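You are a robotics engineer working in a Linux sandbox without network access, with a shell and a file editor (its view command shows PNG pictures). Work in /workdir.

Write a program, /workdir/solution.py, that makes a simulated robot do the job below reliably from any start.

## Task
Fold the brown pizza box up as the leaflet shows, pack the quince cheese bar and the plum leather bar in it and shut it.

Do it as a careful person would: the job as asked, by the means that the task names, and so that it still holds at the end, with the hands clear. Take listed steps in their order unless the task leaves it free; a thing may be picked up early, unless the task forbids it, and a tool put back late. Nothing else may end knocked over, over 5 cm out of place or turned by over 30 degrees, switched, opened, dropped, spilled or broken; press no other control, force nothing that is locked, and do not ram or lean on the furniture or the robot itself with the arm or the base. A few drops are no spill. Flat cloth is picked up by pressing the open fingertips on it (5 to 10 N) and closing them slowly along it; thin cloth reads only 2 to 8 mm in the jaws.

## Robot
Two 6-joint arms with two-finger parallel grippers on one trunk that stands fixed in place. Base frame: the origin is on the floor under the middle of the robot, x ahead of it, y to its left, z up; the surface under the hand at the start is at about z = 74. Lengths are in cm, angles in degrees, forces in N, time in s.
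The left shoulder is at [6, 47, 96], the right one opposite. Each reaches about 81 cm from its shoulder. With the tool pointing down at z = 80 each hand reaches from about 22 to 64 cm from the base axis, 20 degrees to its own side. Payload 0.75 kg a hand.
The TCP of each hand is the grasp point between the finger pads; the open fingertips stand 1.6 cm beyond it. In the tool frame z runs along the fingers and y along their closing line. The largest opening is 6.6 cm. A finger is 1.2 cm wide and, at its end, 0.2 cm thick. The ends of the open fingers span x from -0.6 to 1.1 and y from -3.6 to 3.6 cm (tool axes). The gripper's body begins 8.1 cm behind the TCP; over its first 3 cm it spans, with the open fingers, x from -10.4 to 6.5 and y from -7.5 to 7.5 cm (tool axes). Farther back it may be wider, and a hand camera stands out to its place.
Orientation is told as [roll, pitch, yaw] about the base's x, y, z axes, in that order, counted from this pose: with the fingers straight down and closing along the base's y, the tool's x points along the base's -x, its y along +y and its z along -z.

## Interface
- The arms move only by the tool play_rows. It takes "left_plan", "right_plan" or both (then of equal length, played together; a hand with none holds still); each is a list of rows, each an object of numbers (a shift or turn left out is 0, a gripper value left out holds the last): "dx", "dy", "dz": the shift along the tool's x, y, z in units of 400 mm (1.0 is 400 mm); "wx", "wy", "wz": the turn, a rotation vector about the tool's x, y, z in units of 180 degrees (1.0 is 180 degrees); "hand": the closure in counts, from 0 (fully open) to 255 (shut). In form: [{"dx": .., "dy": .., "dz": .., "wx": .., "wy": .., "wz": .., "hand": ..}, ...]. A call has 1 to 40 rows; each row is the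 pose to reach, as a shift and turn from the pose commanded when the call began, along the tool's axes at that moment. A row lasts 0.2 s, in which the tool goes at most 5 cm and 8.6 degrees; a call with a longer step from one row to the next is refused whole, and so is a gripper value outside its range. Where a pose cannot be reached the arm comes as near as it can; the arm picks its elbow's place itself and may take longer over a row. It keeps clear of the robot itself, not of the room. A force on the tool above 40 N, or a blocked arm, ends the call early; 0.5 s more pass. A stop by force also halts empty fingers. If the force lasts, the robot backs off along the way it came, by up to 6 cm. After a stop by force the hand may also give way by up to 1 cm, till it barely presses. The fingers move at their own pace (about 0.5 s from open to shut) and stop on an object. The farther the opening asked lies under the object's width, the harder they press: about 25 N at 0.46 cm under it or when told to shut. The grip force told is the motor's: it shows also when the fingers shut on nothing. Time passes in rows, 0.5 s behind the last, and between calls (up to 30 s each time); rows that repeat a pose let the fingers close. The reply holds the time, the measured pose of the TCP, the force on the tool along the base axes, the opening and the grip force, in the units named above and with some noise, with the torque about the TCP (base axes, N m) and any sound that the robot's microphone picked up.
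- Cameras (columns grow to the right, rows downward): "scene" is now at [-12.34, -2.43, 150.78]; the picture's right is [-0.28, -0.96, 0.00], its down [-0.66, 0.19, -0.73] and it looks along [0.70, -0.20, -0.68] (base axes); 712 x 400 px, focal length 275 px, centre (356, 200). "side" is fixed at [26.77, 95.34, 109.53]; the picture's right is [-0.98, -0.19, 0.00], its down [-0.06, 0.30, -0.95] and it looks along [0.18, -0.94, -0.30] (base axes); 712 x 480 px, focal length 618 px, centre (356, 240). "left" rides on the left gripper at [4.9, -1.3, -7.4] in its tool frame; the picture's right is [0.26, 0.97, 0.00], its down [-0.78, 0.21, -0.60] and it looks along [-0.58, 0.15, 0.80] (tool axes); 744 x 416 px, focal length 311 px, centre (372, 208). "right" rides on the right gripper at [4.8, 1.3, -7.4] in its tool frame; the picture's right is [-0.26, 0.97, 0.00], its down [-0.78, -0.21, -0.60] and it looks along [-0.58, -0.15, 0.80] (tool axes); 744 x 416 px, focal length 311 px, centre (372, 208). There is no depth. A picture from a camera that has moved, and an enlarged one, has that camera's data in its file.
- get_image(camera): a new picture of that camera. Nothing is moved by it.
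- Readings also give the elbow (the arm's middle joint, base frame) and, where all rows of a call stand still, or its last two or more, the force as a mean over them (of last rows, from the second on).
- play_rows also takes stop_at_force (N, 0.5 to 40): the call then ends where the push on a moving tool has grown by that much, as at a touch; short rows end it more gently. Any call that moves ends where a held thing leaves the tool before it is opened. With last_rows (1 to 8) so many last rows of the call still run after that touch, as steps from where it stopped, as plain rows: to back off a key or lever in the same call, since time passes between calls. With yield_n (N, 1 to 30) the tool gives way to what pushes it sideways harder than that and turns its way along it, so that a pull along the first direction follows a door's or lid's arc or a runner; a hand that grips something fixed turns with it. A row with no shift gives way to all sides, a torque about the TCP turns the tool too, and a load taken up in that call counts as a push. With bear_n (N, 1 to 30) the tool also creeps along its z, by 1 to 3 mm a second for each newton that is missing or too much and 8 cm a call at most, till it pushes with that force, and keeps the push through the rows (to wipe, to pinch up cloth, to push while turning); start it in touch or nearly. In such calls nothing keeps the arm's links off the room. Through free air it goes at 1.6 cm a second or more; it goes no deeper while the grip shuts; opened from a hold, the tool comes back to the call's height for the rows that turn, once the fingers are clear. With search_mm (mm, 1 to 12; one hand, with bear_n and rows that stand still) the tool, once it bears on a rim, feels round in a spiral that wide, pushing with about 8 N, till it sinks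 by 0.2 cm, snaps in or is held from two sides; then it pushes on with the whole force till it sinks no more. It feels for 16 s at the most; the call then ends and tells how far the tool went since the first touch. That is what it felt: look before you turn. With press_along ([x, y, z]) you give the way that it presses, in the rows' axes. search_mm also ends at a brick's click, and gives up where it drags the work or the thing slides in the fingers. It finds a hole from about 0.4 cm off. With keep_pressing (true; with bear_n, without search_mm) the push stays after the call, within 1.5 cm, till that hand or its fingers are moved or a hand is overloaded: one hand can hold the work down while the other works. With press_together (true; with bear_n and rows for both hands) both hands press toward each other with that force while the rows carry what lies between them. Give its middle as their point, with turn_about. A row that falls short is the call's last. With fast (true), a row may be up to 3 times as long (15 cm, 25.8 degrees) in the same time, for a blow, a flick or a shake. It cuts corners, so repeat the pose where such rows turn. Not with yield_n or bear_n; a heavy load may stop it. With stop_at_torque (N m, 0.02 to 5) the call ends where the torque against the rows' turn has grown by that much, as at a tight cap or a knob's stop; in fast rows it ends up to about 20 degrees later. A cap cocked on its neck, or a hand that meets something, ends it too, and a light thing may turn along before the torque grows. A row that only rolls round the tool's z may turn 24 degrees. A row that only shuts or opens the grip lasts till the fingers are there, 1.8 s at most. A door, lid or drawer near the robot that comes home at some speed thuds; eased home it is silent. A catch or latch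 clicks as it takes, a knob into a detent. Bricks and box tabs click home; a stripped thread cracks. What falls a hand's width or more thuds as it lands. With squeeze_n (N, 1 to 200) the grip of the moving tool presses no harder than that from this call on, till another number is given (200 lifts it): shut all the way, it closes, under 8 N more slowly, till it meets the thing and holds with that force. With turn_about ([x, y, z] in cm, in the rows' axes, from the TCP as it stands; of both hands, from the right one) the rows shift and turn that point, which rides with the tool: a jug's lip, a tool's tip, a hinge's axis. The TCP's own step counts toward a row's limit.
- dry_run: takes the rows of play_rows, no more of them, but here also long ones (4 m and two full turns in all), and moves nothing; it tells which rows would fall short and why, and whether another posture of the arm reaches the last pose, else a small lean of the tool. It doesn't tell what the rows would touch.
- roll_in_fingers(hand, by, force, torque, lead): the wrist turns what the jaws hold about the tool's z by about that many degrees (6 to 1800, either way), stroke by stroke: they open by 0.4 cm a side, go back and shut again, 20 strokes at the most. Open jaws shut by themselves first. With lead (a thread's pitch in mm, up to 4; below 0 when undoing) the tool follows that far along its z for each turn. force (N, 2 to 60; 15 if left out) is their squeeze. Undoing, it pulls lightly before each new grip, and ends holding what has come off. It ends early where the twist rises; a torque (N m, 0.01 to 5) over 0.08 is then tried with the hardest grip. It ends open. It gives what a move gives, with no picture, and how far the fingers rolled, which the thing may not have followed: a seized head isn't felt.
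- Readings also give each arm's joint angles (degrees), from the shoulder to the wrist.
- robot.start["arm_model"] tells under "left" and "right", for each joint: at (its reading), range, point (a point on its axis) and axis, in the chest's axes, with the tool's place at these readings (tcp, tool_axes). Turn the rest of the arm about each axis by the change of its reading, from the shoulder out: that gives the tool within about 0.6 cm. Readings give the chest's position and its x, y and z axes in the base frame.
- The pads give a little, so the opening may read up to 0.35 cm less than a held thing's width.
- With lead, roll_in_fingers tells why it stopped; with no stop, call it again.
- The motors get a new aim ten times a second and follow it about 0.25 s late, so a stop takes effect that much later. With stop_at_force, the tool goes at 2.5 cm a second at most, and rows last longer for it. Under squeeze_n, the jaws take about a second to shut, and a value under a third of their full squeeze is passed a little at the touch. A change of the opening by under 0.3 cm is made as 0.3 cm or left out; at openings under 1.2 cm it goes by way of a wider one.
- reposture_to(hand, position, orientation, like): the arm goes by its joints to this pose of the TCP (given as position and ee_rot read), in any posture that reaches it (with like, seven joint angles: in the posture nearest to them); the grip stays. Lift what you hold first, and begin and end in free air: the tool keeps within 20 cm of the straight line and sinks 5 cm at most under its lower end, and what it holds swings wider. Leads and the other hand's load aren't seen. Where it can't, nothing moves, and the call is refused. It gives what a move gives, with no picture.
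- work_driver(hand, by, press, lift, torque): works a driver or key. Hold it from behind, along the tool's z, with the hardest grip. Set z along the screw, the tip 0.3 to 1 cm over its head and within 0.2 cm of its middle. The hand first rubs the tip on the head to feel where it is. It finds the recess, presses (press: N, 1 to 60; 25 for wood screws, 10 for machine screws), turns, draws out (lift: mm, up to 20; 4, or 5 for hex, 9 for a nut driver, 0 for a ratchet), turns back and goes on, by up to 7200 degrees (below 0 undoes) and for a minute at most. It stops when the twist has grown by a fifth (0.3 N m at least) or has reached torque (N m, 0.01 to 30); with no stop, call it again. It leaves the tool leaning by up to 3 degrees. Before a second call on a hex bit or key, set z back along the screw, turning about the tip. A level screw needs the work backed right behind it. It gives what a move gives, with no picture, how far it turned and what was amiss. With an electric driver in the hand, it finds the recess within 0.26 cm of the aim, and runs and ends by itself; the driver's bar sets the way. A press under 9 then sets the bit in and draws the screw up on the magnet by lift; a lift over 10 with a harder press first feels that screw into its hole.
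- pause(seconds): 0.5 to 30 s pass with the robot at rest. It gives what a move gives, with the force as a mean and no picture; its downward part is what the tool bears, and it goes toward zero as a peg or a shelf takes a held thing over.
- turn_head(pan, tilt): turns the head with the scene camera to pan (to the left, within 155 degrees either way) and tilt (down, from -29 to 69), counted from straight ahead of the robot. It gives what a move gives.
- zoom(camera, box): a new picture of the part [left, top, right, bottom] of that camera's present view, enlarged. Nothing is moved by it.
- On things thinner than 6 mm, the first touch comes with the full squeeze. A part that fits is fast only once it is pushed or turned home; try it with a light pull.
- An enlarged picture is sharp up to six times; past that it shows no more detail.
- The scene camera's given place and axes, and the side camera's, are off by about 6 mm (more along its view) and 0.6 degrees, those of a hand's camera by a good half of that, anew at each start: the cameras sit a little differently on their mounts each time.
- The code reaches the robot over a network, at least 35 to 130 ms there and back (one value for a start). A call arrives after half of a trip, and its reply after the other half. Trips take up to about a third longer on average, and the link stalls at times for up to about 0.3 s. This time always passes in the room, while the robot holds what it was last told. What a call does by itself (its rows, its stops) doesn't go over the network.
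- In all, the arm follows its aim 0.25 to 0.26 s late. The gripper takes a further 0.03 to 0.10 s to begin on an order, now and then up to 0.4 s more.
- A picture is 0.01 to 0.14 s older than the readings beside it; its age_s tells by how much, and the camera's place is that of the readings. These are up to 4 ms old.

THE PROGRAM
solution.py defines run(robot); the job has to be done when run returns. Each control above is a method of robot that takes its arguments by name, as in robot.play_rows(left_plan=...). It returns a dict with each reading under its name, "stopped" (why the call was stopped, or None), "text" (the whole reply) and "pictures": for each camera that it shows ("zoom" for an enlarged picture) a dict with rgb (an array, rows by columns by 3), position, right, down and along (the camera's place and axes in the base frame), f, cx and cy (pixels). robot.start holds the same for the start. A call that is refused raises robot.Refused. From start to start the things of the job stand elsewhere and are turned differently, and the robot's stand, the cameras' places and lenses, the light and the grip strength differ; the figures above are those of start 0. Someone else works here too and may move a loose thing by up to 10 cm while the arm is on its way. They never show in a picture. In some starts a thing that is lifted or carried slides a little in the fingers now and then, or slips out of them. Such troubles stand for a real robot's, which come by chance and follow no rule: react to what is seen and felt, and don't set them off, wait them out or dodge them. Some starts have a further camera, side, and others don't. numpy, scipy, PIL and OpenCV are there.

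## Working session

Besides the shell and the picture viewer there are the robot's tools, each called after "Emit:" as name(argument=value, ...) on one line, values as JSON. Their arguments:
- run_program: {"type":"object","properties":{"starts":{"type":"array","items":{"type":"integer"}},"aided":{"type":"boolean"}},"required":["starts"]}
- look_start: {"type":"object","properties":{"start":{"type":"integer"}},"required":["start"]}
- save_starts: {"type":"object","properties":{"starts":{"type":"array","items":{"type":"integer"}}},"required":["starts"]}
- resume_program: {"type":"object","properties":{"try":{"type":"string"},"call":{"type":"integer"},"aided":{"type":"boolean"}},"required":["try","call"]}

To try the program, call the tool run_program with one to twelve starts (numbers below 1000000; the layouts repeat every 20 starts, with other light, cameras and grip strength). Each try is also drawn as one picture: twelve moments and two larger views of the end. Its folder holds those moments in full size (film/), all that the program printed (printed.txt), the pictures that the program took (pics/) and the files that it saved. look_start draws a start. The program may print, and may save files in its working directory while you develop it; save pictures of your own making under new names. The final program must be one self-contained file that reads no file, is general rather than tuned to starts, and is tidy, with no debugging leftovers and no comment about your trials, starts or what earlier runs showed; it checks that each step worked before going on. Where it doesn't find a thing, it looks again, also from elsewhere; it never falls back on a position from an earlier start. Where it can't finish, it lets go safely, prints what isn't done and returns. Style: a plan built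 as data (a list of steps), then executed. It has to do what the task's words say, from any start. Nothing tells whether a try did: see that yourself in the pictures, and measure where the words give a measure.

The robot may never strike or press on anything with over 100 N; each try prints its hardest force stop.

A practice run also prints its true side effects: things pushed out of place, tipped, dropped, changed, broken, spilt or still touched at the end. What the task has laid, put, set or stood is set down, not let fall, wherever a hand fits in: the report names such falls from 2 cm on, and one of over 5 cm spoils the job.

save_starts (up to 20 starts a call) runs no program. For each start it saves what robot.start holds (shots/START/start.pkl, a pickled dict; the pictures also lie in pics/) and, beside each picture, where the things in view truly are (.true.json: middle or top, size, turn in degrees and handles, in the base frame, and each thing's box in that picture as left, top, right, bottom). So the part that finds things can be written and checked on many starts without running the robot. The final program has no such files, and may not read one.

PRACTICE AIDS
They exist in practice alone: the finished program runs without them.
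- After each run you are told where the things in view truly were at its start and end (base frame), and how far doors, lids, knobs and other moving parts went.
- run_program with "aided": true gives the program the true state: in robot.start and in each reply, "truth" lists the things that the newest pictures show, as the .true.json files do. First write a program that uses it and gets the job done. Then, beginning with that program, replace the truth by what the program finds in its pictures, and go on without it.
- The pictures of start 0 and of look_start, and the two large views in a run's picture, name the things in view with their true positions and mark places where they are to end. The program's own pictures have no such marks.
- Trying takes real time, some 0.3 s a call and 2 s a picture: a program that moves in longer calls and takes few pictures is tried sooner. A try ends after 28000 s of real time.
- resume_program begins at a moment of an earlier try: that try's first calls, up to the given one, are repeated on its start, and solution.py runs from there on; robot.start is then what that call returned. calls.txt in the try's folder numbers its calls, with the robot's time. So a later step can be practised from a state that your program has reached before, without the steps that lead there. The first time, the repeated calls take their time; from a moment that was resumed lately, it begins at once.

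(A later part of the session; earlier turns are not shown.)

```bash
cd /workdir; ls; ls dev; ls runs | tail -20
```

```text
__pycache__
dev
pics
runs
shots
solution.py
start0
tmp
aid.py
an1.py
an2.py
an3.py
an4.py
an5.py
an6.py
an7.py
an8.py
core.py
dbg.py
draw.py
e1.py
e2.py
e3.py
e4.py
e5.py
ev.py
job.py
kin.py
lay.py
lib0.py
mk.sh
mock.py
mont.py
rect.py
vis0.py
x1.py
x2.py
x3.py
x4.py
x5.py
x6.py
x7.py
y1.py
y2.py
y3.py
020_start0
021_start0
022_start0
023_start0
024_start0
025_start0
026_start0
027_start0
028_start0
029_start0
030_start0
031_start0
032_start0
033_start0
034_start0
035_start0
036_start0
037_start0
038_start0
039_start0
```

```bash
cd /workdir; cat dev/core.py
```

```text
import re

import cv2
import numpy as np
from scipy.optimize import least_squares
from scipy.spatial.transform import Rotation

# ---------------------------------------------------------------- geometry
X, Y, Z = np.eye(3)
TABLE = 74.0
CARD = 0.3
DOWN = np.diag([-1.0, 1.0, -1.0])
TIP = np.array([0.4, 0.0, 1.6])
HALF_OPEN = 3.27


class Failed(Exception):
    """A step that could not be done."""


def vec(*a):
    return np.array(a, float)


def unit(a):
    return a / np.linalg.norm(a)


def turn(rotvec):
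    return Rotation.from_rotvec(np.radians(rotvec)).as_matrix()


def rot(axis, degrees):
    return turn(np.asarray(axis, float) * degrees)


def rotvec(matrix):
    return np.degrees(Rotation.from_matrix(matrix).as_rotvec())


def wrap(degrees):
    return (degrees + 180.0) % 360.0 - 180.0


def sind(degrees):
    return np.sin(np.radians(degrees))


def cosd(degrees):
    return np.cos(np.radians(degrees))


def lean(azimuth, tilt, roll=0.0):
    """Tool axes with the fingers tilted toward an azimuth; at roll 0 they close across the tilt."""
    return rot(Z, azimuth) @ rot(Y, -tilt) @ rot(Z, roll) @ DOWN


# ---------------------------------------------------------------- one arm
UPPER, FORE, HAND = np.hypot(30, 6), 30.0, 20.0
ELBOW_SET = np.degrees(np.arctan2(6, 30))
LOW = vec(-175, -104, 2, -175, -105, -175)
HIGH = vec(175, 70, 178, 175, 126, 175)
FLANGE = np.array([[0, 0, 1.0], [0, 1, 0], [-1, 0, 0]])
DROOP = vec(0, 0.155, 0.10, 0.4, 0.4, 0)
RUB_LOAD = vec(0, 0.095, 0.095, 0, 0, 0)
RUB_IDLE = vec(0.12, 0, 0, 0.15, 0.15, 0.15)
STIFFNESS = vec(0.75, 4.6, 4.0, 0.18, 0.65, 0.18)
FREE = np.zeros(6)


class Arm:
    """Kinematics of one arm, with what was measured of its joint errors and friction."""

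    def __init__(self, name):
        self.name = name
        self.side = 1.0 if name == "right" else -1.0
        self.shoulder = vec(6, -47 * self.side, 96)
        self.offset, self.flex = np.zeros(6), np.zeros(6)
        self.way, self.trim = np.zeros(6), np.zeros(6)
        self.aim, self.push, self.drive, self.sent = None, FREE, None, None
        self.camera, self.lost = None, False

    def links(self, q):
        axes = rot(Z, self.side * q[0])
        elbow = self.shoulder + axes @ rot(Y, q[1] + ELBOW_SET) @ Z * UPPER
        axes = axes @ rot(Y, q[1] + q[2] - 90)
        wrist = elbow + axes @ X * FORE
        axes = axes @ rot(X, self.side * q[3]) @ rot(Y, q[4]) @ rot(X, self.side * q[5])
        return elbow, wrist, wrist + axes @ X * HAND, axes @ FLANGE

    def forward(self, q):
        return self.links(q)[2:]

    def inverse(self, tcp, axes, near=None):
        d = tcp - axes[:, 2] * HAND - self.shoulder
        far = np.linalg.norm(d)
        if far > UPPER + FORE - 0.05:
            return None
        azimuth = np.degrees(np.arctan2(d[1], d[0]))
        rise = np.degrees(np.arcsin(d[2] / far))
        a = np.degrees(np.arccos((UPPER ** 2 + far ** 2 - FORE ** 2) / (2 * UPPER * far)))
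        c = np.degrees(np.arccos((FORE ** 2 + far ** 2 - UPPER ** 2) / (2 * FORE * far)))
        lift, pitch = 90 - rise - a - ELBOW_SET, c - rise
        wrist = (rot(Z, azimuth) @ rot(Y, pitch)).T @ axes @ FLANGE.T
        r, b, t = Rotation.from_matrix(wrist).as_euler("XYX", degrees=True)
        s = self.side
        both = [vec(s * azimuth, lift, pitch + 90 - lift, s * r, b, s * t),
                vec(s * azimuth, lift, pitch + 90 - lift, wrap(s * r + 180), -b, wrap(s * t + 180))]
        return both[0] if near is None else min(both, key=lambda q: np.abs(q - near).sum())

    def load(self, q):
        """Gravity torque on each joint, in N m."""
        elbow, wrist, _, axes = self.links(q)
        out = vec(cosd(self.side * q[0]), sind(self.side * q[0]), 0)
        hand = wrist + axes[:, 2] * 7 - axes[:, 0] * 0.7
        masses = [(self.shoulder * 0.3 + elbow * 0.7, 0.8), ((elbow + wrist) / 2, 0.75), (hand, 0.95)]
        twist = np.cross(hand - wrist, -Z) * 0.95
        along = unit(wrist - elbow)
        return 0.0981 * vec(0, sum(m * (c - self.shoulder) @ out for c, m in masses),
                            sum(m * (c - elbow) @ out for c, m in masses[1:]), self.side * twist @ along,
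                            twist @ rot(along, self.side * q[3]) @ np.cross(Z, out), 0)

    def true_joints(self, motors):
        return motors + self.offset + self.flex * self.load(motors)

    def motors_for(self, joints):
        return joints - self.offset - self.flex * self.load(joints - self.offset)

    def tip_of(self, motors):
        tcp, axes = self.forward(self.true_joints(motors))
        return tcp + axes @ TIP, axes

    def motors_at(self, tip, axes, near=None):
        q = self.inverse(tip - axes @ TIP, axes, near)
        if q is None or margin(self.motors_for(q)) < 1:
            raise Failed(f"the {self.name} hand does not reach {np.round(tip, 1)}")
        return self.motors_for(q)

    def give(self, q, push):
        """How far the soft joints must be sent beyond their place for the tip to bear a force and a torque."""
        if not push.any():
            return FREE
        tip, axes = self.tip_of(q)
        moved = [self.tip_of(q + e) for e in np.eye(6) * 0.1]
        work = [push[:3] @ (t - tip) / 100 + push[3:] @ np.radians(rotvec(a @ axes.T)) for t, a in moved]
        return np.array(work) / np.radians(0.1) / STIFFNESS

    def order(self, motors, push):
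        """The pose to command so that the motors, against weight and friction, come to these angles."""
        drive = motors + self.give(motors, push)
        self.way = np.where(np.abs(drive - self.drive) > 0.02, np.sign(drive - self.drive), self.way)
        self.aim, self.push, self.drive = motors, push, drive
        load = self.load(motors)
        return self.forward(drive + self.trim - DROOP * load + self.way * (RUB_LOAD * np.abs(load) + RUB_IDLE))

    def restart(self, sent, motors):
        self.sent, self.aim, self.drive, self.push, self.trim = sent, motors, motors, FREE, np.zeros(6)


def margin(q):
    return -99.0 if q is None else min((q - LOW).min(), (HIGH - q).min())


# ---------------------------------------------------------------- both arms
def plan_rows(start, poses):
    """Poses (tcp, axes, closure) as the rows that the robot takes."""
    tcp0, axes0 = start
    rows = []
    for tcp, axes, closure in poses:
        row = dict(zip(("dx", "dy", "dz", "wx", "wy", "wz"), np.r_[axes0.T @ (tcp - tcp0) / 40, rotvec(axes0.T @ axes) / 180].tolist()))
        rows.append(row if closure is None else dict(row, hand=float(closure)))
    return rows


def in_steps(starts, orders):
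    """The same poses for each hand, with more between them wherever a step is too long for a row."""
    out, last = {name: [] for name in orders}, dict(starts)
    for poses in zip(*orders.values()):
        steps = {name: (tcp - last[name][0], rotvec(last[name][1].T @ axes), grip) for name, (tcp, axes, grip) in zip(orders, poses)}
        n = int(max(max(np.linalg.norm(shift) / 4.8, np.linalg.norm(swing) / 8.3) for shift, swing, _ in steps.values())) + 1
        for name, (shift, swing, grip) in steps.items():
            out[name] += [(last[name][0] + shift * t, last[name][1] @ turn(swing * t), grip) for t in np.arange(1, n + 1) / n]
            last[name] = out[name][-1]
    return out


class Hands:
    """Moves the fingertips through true poses: a way is a list of (tip, axes, closure), with a push if they bear on something."""

    def __init__(self, robot):
        self.robot, self.reply = robot, robot.start
        self.arms = {name: Arm(name) for name in ("left", "right")}
        for name in self.arms:
            self.resume(name)

    def call(self, control, **arguments):
        reply = getattr(self.robot, control)(**arguments)
        if "left_position" in reply:
            self.reply = reply
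        return reply

    def read(self, name):
        axes = Rotation.from_euler("xyz", self.reply[name + "_ee_rot"], degrees=True).as_matrix() @ DOWN
        return vec(*self.reply[name + "_position"]), axes

    def motors(self, name):
        told = np.delete(self.reply[name + "_joint angles"], 2)
        q = self.arms[name].inverse(*self.read(name), told)
        return told if q is None or np.abs(q - told).max() > 3 else q

    def tip(self, name):
        return self.arms[name].tip_of(self.motors(name))

    def goal(self, name):
        return self.arms[name].tip_of(self.arms[name].aim)

    def resume(self, name):
        self.arms[name].restart(self.read(name), self.motors(name))
        self.arms[name].lost = True

    def reposture(self, name, tip, axes):
        arm = self.arms[name]
        q = arm.motors_at(tip, axes)
        tcp, axes = arm.forward(q)
        angles = Rotation.from_matrix(axes @ DOWN.T).as_euler("xyz", degrees=True)
        self.call("reposture_to", hand=name, position=tcp.tolist(), orientation=angles.tolist(),
                  like=np.insert(q, 2, 0).tolist())
        arm.restart((tcp, axes), self.motors(name))
        arm.lost = False

    def straight(self, name, way, pace=3.5, spin=6.0):
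        """Motor angles, row by row, for straight moves of the tip."""
        arm, (tip0, axes0), rows = self.arms[name], self.goal(name), []
        q, push0 = arm.aim, arm.push
        for tip, axes, closure, *push in way:
            axes, push = axes0 if axes is None else axes, push[0] if push else FREE
            swing = rotvec(axes0.T @ axes)
            n = int(np.ceil(max(1, np.linalg.norm(tip - tip0) / pace, np.linalg.norm(swing) / spin,
                                np.linalg.norm((push - push0)[:3]) / 4) - 1e-6))
            for t in np.arange(1, n + 1) / n:
                q = arm.motors_at(tip0 + (tip - tip0) * t, axes0 @ turn(swing * t), q)
                rows.append((q, closure, push0 + (push - push0) * t))
            tip0, axes0, push0 = tip, axes, push
        return rows

    def curved(self, name, way):
        """Motor angles, row by row, for moves by the joints through free air."""
        arm, rows = self.arms[name], []
        q0 = arm.aim
        arm.trim = np.zeros(6)
        for tip, axes, closure in way:
            q1 = arm.motors_at(tip, axes)
            poses = [arm.forward(q0 + (q1 - q0) * t) for t in np.linspace(0, 1, 9)]
            n = int(np.ceil(8 * max(max(np.linalg.norm(b[0] - a[0]) / 3.4, np.linalg.norm(rotvec(a[1].T @ b[1])) / 6.5)
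                                    for a, b in zip(poses, poses[1:])) + 1e-6))
            rows += [(q0 + (q1 - q0) * t, closure, FREE) for t in np.arange(1, n + 1) / n]
            q0 = q1
        return rows

    def play(self, rows, **options):
        """Plays rows of motor angles for one hand or both; tells whether they all ran."""
        n = max(len(r) for r in rows.values())
        orders = {name: [self.arms[name].order(q, push) + (closure,) for q, closure, push in r + r[-1:] * (n - len(r))]
                  for name, r in rows.items()}
        while orders[next(iter(rows))]:
            orders = in_steps({name: self.arms[name].sent for name in rows}, orders)
            reply = self.call("play_rows", **{name + "_plan": plan_rows(self.arms[name].sent, orders[name][:40]) for name in rows}, **options)
            slipped = re.search(r"row (\d+).*left the tool", reply["stopped"] or "")
            if not slipped and (reply["stopped"] or "short by" in reply["text"]):
                for name in rows:
                    self.resume(name)
                return False
            for name in rows:
                arm = self.arms[name]
                arm.sent, arm.lost = (self.read(name), True) if slipped else (orders[name][:40][-1][:2], arm.lost)
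                orders[name] = orders[name][int(slipped[1]) - 1 if slipped else 40:]
        return True

    def move(self, name, *way, pace=3.5, spin=6.0, **options):
        return self.play({name: self.straight(name, way, pace, spin)}, **options)

    def swing(self, **ways):
        return self.play({name: self.curved(name, way) for name, way in ways.items()})

    def settle(self, *names, within=0.08, rounds=4):
        """Nudges the joints of free hands till the readings agree with the aim."""
        for _ in range(rounds):
            rows = {}
            for name in names:
                arm = self.arms[name]
                if np.linalg.norm(self.tip(name)[0] - self.goal(name)[0]) > within:
                    miss = arm.aim - self.motors(name)
                    large = np.abs(miss) > vec(0.04, 0.04, 0.05, 0.15, 0.1, 0.4)
                    arm.trim = arm.trim + np.clip(miss, -1.5, 1.5) * large
                    arm.way = np.where(large, np.sign(miss), arm.way)
                    rows[name] = [(arm.aim, None, arm.push)]
            if not rows:
                return
            self.play(rows)

    def picture(self, camera):
        view = self.call("get_image", camera=camera)["pictures"][camera]
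        arm = self.arms.get(camera)
        return placed(view, *camera_pose(arm, self.motors(camera), arm.camera)) if arm and arm.camera else view


# ---------------------------------------------------------------- cameras
def project(view, points):
    d = np.asarray(points, float) - view["position"]
    depth = np.maximum(d @ view["along"], 1e-3)
    return np.stack([view["cx"] + view["f"] * (d @ view["right"]) / depth,
                     view["cy"] + view["f"] * (d @ view["down"]) / depth], -1)


def axes_of(view):
    return np.stack([view["right"], view["down"], view["along"]], 1)


def placed(view, position, axes):
    return dict(view, position=position, right=axes[:, 0], down=axes[:, 1], along=axes[:, 2])


def shifted(view, x):
    return placed(view, view["position"] + x[:3], turn(x[3:6]) @ axes_of(view))


def sample(image, pixels):
    pixels = np.clip(pixels - 0.5, -1e4, 1e4).astype(np.float32)
    return cv2.remap(image, pixels[..., 0], pixels[..., 1], cv2.INTER_LINEAR)


def in_view(view, points, border=4):
    q = project(view, points)
    high, wide = view["rgb"].shape[:2]
    return ((points - view["position"]) @ view["along"] > 2) & (q > border).all(-1) & (q < (wide - border, high - border)).all(-1)


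def across(view, points, tangents, outward):
    """Where edge points show in a picture, and the outward normals of the edges there."""
    q = project(view, points)
    t = project(view, points + 0.05 * tangents) - q
    n = np.stack([t[:, 1], -t[:, 0]], 1) / (np.linalg.norm(t, axis=1)[:, None] + 1e-9)
    return q, n * np.sign(((project(view, points + 0.05 * outward) - q) * n).sum(1))[:, None]


def warmth(rgb):
    """Red less blue: positive on the card, negative on the table."""
    soft = cv2.GaussianBlur(rgb.astype(np.float32), (0, 0), 0.7)
    return soft[..., 0] - soft[..., 2]


def brightness(rgb):
    return cv2.GaussianBlur(rgb.astype(np.float32).mean(2), (0, 0), 0.7)


def robust_step(residual, x, prior, scale):
    """A few Gauss-Newton steps with outliers weighted down; gives the solution and its information."""
    for _ in range(3):
        r = residual(x)
        jac = np.stack([(residual(x + e * 1e-3) - r) / 1e-3 for e in np.eye(len(x))], 1)
        w = 0.25 / (scale ** 2 + r ** 2)
        info = jac.T @ (jac * w[:, None]) + np.diag(prior ** -2.0)
        x = x - np.linalg.solve(info, jac.T @ (w * r) + x / prior ** 2)
    return x, info


# ---------------------------------------------------------------- the box
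def mirrored(half):
    return half + [(-u, v) for u, v in half[::-1]]


def panels():
    """Each panel's parent, a point and the direction of its crease, and its outline when it lies flat."""
    table = {"base": (None, (0, 0), X, mirrored([(8.15, -8.65), (8.15, 8.65)])),
             "front wall": ("base", (0, -8.65), -X, mirrored([(8.15, -14.47), (8.15, -8.65)])),
             "wall top": ("front wall", (0, -14.47), -X, mirrored([(7.85, -15.14), (7.85, -14.47)])),
             "inner wall": ("wall top", (0, -15.14), -X, mirrored([(7.55, -20.7), (7.85, -15.14)])),
             "back wall": ("base", (0, 8.65), X, mirrored([(8.15, 8.65), (8.15, 14.48)])),
             "lid": ("back wall", (0, 14.48), X, mirrored([(7.7, 14.48), (7.7, 30.65)])),
             "lid flap": ("lid", (0, 30.65), X, mirrored([(7.2, 30.65), (6.0, 35.65)]))}
    for s, side in ((1, "right "), (-1, "left ")):
        def flipped(corners, end=1):
            return [(s * u, end * v) for u, v in corners[::s * end]]

        table[side + "side"] = ("base", (s * 8.15, 0), -s * Y, flipped([(8.15, -8.32), (13.95, -8.32), (13.95, 8.32), (8.15, 8.32)]))
        for end, ear in ((-1, "front ear"), (1, "back ear")):
            table[side + ear] = (side + "side", (0, end * 8.32), end * X,
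                                 flipped([(8.45, 8.32), (13.75, 8.32), (13.75, 12.2), (12.75, 14.2), (8.45, 14.2)], end))
        table[side + "lid wing"] = ("lid", (s * 7.7, 0), -s * Y, flipped(
            [(7.7, 15.1), (8.6, 15.3), (9.7, 15.95), (10.6, 16.95), (11.45, 18.2), (12.6, 20.4), (12.6, 28.1), (7.7, 29.9)]))
        table[side + "tab"] = ("inner wall", (0, 0), X, flipped([(2.9, -21.02), (6.0, -21.02), (6.15, -20.7), (2.75, -20.7)]))
    return {name: (parent, vec(*at, CARD / 2), axis, np.array(corners, float)) for name, (parent, at, axis, corners) in table.items()}


PANELS = panels()


def rims():
    """Points along every panel's edges, on both faces: panel, place, direction and outward normal."""
    rows = []
    for k, (_, _, _, corners) in enumerate(PANELS.values()):
        for a, b in zip(corners, np.roll(corners, -1, 0)):
            length = np.linalg.norm(b - a)
            t = (b - a) / length
            for s in np.linspace(0.3, length - 0.3, int(length * 2)) if length > 1 else ():
                rows += [(k, *(a + t * s), z, *t, 0, t[1], -t[0], 0) for z in (0.02, CARD - 0.02)]
    rows = np.array(rows)
    return rows[:, 0].astype(int), rows[:, 1:4], rows[:, 4:7], rows[:, 7:]


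RIM_PANEL, RIM_POINT, RIM_ALONG, RIM_OUT = rims()


def frame(pose):
    """Origin and axes of the box for a pose (x, y, yaw)."""
    return vec(pose[0], pose[1], TABLE), rot(Z, pose[2])


def placements(pose, angles):
    """For each panel, the shift and turn that take it from the flat blank to where it is."""
    out = {None: frame(pose)}
    for name, (parent, at, axis, _) in PANELS.items():
        origin, axes = out[parent]
        turned = axes @ rot(axis, angles[name]) if angles.get(name) else axes
        out[name] = origin + (axes - turned) @ at, turned
    return np.array([out[name][0] for name in PANELS]), np.array([out[name][1] for name in PANELS])


def rim_points(placement, chosen):
    origins, axes = (part[RIM_PANEL[chosen]] for part in placement)
    return origins + np.einsum("nij,nj->ni", axes, RIM_POINT[chosen])


def depth_of_card(view, placement, pixels):
    """How far along its view the camera meets the box at these pixels; infinite where it doesn't."""
    rays = np.c_[(pixels - (view["cx"], view["cy"])) / view["f"], np.ones(len(pixels))] @ axes_of(view).T
    depth = np.full(len(pixels), np.inf)
    for origin, axes, (_, _, _, corners) in zip(*placement, PANELS.values()):
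        edges = np.roll(corners, -1, 0) - corners
        normals = np.r_[np.c_[edges[:, 1], -edges[:, 0], 0 * edges[:, 0]], [Z, -Z]]
        room = np.r_[(normals[:-2, :2] * corners).sum(1), CARD, 0] - normals @ axes.T @ (view["position"] - origin)
        rate = rays @ axes @ normals.T + 1e-12
        enter, leave = np.where(rate < 0, room / rate, 0).max(1), np.where(rate > 0, room / rate, np.inf).min(1)
        depth = np.where(enter < leave, np.minimum(depth, enter), depth)
    return depth


def silhouette(view, placement):
    """The rim points that border on what lies behind the box, with their pixels and outward normals."""
    points = rim_points(placement, slice(None))
    chosen = np.flatnonzero(in_view(view, points))
    points = points[chosen]
    q = project(view, points)
    t = project(view, points + 0.05 * np.einsum("nij,nj->ni", placement[1][RIM_PANEL[chosen]], RIM_ALONG[chosen])) - q
    n = np.c_[t[:, 1], -t[:, 0]] / (np.linalg.norm(t, axis=1)[:, None] + 1e-9)
    step = n * (view["f"] / ((points - view["position"]) @ view["along"]))[:, None]
    bare = [np.isinf(depth_of_card(view, placement, q + step * far)) for far in (0.05, 0.5, -0.05, -0.5)]
    sign = (bare[0] & bare[1]) * 1.0 - (bare[2] & bare[3])
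    return chosen[sign != 0], q[sign != 0], (n * sign[:, None])[sign != 0]


def fit_outline(view, pose, angles, camera_prior, pose_prior, reaches, loose=()):
    """Fits the camera's error, the box's pose and the angles of loose panels to the card's outline in a picture."""
    warm, x = warmth(view["rgb"]), np.zeros(9 + len(loose))
    prior = np.r_[camera_prior, pose_prior, [8.0] * len(loose)]

    def box(y):
        return placements(pose + y[6:9], dict(angles, **{name: angles.get(name, 0) + a for name, a in zip(loose, y[9:])}))

    for reach in reaches:
        chosen, q, n = silhouette(shifted(view, x), box(x))
        if len(chosen) < 10:
            return x, np.diag(prior ** -2.0), 0
        s = np.arange(-reach - 5, reach + 6)
        line = sample(warm, q[:, None] + n[:, None] * s[None, :, None])
        k = np.arange(5, len(s) - 6)
        edge = (line[:, k] > 0) & (line[:, k + 1] <= 0) & (line[:, k - 5] > 12) & (line[:, k + 5] < -10)
        d = np.where(edge, s[k] + line[:, k] / np.maximum(line[:, k] - line[:, k + 1], 1e-3), 1e3)
        d = d[np.arange(len(d)), np.abs(d).argmin(1)]
        found = d < 900
        chosen, n, target = chosen[found], n[found], (q + n * d[:, None])[found]

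        def residual(y):
            return ((project(shifted(view, y), rim_points(box(y), chosen)) - target) * n).sum(1)

        x, info = robust_step(residual, x, prior, max(reach / 5, 0.6))
    return x, info, int((np.abs(residual(x)) < 1.5).sum())


def search_blank(view):
    """The pose at which the blank's shape best covers what is card-coloured on the table."""
    xs, ys = np.arange(-15.0, 100.0, 0.5), np.arange(-60.0, 85.0, 0.5)
    grid = np.stack(np.meshgrid(xs, ys, [TABLE], indexing="ij"), -1)[:, :, 0]
    card = np.clip(sample(warmth(view["rgb"]), project(view, grid)) / 25, -1, 1)
    best = (-1.0, None)
    for yaw in range(-180, 180, 3):
        inside = np.zeros((161, 161), np.uint8)
        for *_, corners in PANELS.values():
            cv2.fillPoly(inside, [np.round((corners @ rot(Z, yaw)[:2, :2].T)[:, ::-1] * 2 + 80).astype(np.int32)], 1)
        rim = cv2.dilate(inside, np.ones((9, 9), np.uint8)) - inside
        score = cv2.matchTemplate(card, (inside / inside.sum() - rim / rim.sum()).astype(np.float32), cv2.TM_CCORR) / 2
        i, j = np.unravel_index(score.argmax(), score.shape)
        if score[i, j] > best[0]:
            best = score[i, j], vec(xs[i + 80], ys[j + 80], yaw)
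    return best[1], best[0]


# ---------------------------------------------------------------- calibration
def finger_edges():
    """Points on the outline of the open fingers as their own camera sees it, in the tool frame."""
    points, tangents, outward = [], [], []
    for s in (1, -1):
        for d in np.linspace(0.3, 2.7, 12):
            points += [(0.892 + 0.207 * d, s * (HALF_OPEN + 0.17 + 0.418 * d), 1.6 - d),
                       (-0.095 - 0.338 * d, s * (HALF_OPEN + 0.088 * d), 1.6 - d)]
            tangents += [(0.207, s * 0.418, -1), (-0.338, s * 0.088, -1)]
            outward += [(1, 0, 0), (0, -s, 0)]
        for x in np.linspace(0.1, 0.7, 8):
            points.append((x, s * HALF_OPEN, 1.6))
            tangents.append((1, 0, 0))
            outward.append((0, -s, 0))
    return np.array(points), np.array(tangents, float), np.array(outward, float)


def fit_mount(mount, pictures):
    """Fits how a hand's camera sits on its mount to the dark outline of the fingers."""
    light = np.percentile([brightness(p["rgb"]) for p in pictures], 70, axis=0).astype(np.float32)
    logs, (points, tangents, outward), tries = np.log(light + 15), finger_edges(), []
    q0, n0 = across(mount, points, tangents, outward)
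    steps = np.arange(-1.3, 1.31, 0.1)
    shifts = np.stack(np.meshgrid(steps, steps, steps[::3]), -1).reshape(-1, 3) @ axes_of(mount).T
    q = project(mount, points[None] - shifts[:, None])
    contrast = np.clip(sample(logs, q + 3 * n0) - sample(logs, q - 3 * n0), -0.5, 0.5).mean(1)
    x = np.r_[shifts[contrast.argmax()], 0, 0, 0]
    for reach in (7, 5, 3, 3):
        q, n = across(shifted(mount, x), points, tangents, outward)
        s = np.arange(-reach, reach + 0.1, 0.25)[None, :, None]
        rise = sample(light, q[:, None] + n[:, None] * (s + 0.75)) - sample(light, q[:, None] + n[:, None] * (s - 0.75))
        target, clear = q + n * s[0, rise.argmax(1)], rise.max(1) > 8
        x, info = robust_step(lambda y: ((project(shifted(mount, y), points) - target) * n).sum(1) * clear,
                              x, vec(0.4, 0.4, 0.4, 0.35, 0.35, 0.35), 0.5)
    return x, info


def camera_pose(arm, motors, mount):
    tcp, axes = arm.forward(arm.true_joints(motors))
    return tcp + axes @ mount["position"], axes @ axes_of(mount)


def fit_arms(arms, sights, mounts, pose):
    """Fits joint errors, camera mounts and the blank's pose to where the hands' cameras saw themselves."""
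    spread = np.r_[[1.5, 1.5, 1.5, 3, 3, 3], [1e-3, 0.3, 0.3, 1, 1, 1e-3], [0.4] * 6]
    origin0, axes0 = frame(pose)

    def unpack(y):
        for i, arm in enumerate(arms.values()):
            x = y[18 * i:18 * i + 18] * spread
            given, error, _ = mounts[arm.name]
            arm.offset, arm.flex, arm.camera = x[:6], x[6:12], shifted(given, error + x[12:])
        return pose + y[36:] * vec(1.2, 1.2, 0.8)

    def misses(y):
        origin, axes = frame(unpack(y))
        out = []
        for name, motors, seen, _ in sights:
            position, camera = camera_pose(arms[name], motors, arms[name].camera)
            back = axes0 @ axes.T
            out.append(np.r_[origin0 + back @ (position - origin) - seen["position"], rotvec(back @ camera @ axes_of(seen).T)])
        return out

    def residual(y):
        terms = [s[3] @ m for s, m in zip(sights, misses(y))]
        for i, name in enumerate(arms):
            terms += [y[18 * i:18 * i + 12], np.linalg.cholesky(mounts[name][2]).T @ (y[18 * i + 12:18 * i + 18] * 0.4)]
        return np.concatenate(terms + [y[36:]])

    y = least_squares(residual, np.zeros(39), loss="soft_l1", max_nfev=15).x
    return unpack(y), np.array(misses(y))
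```

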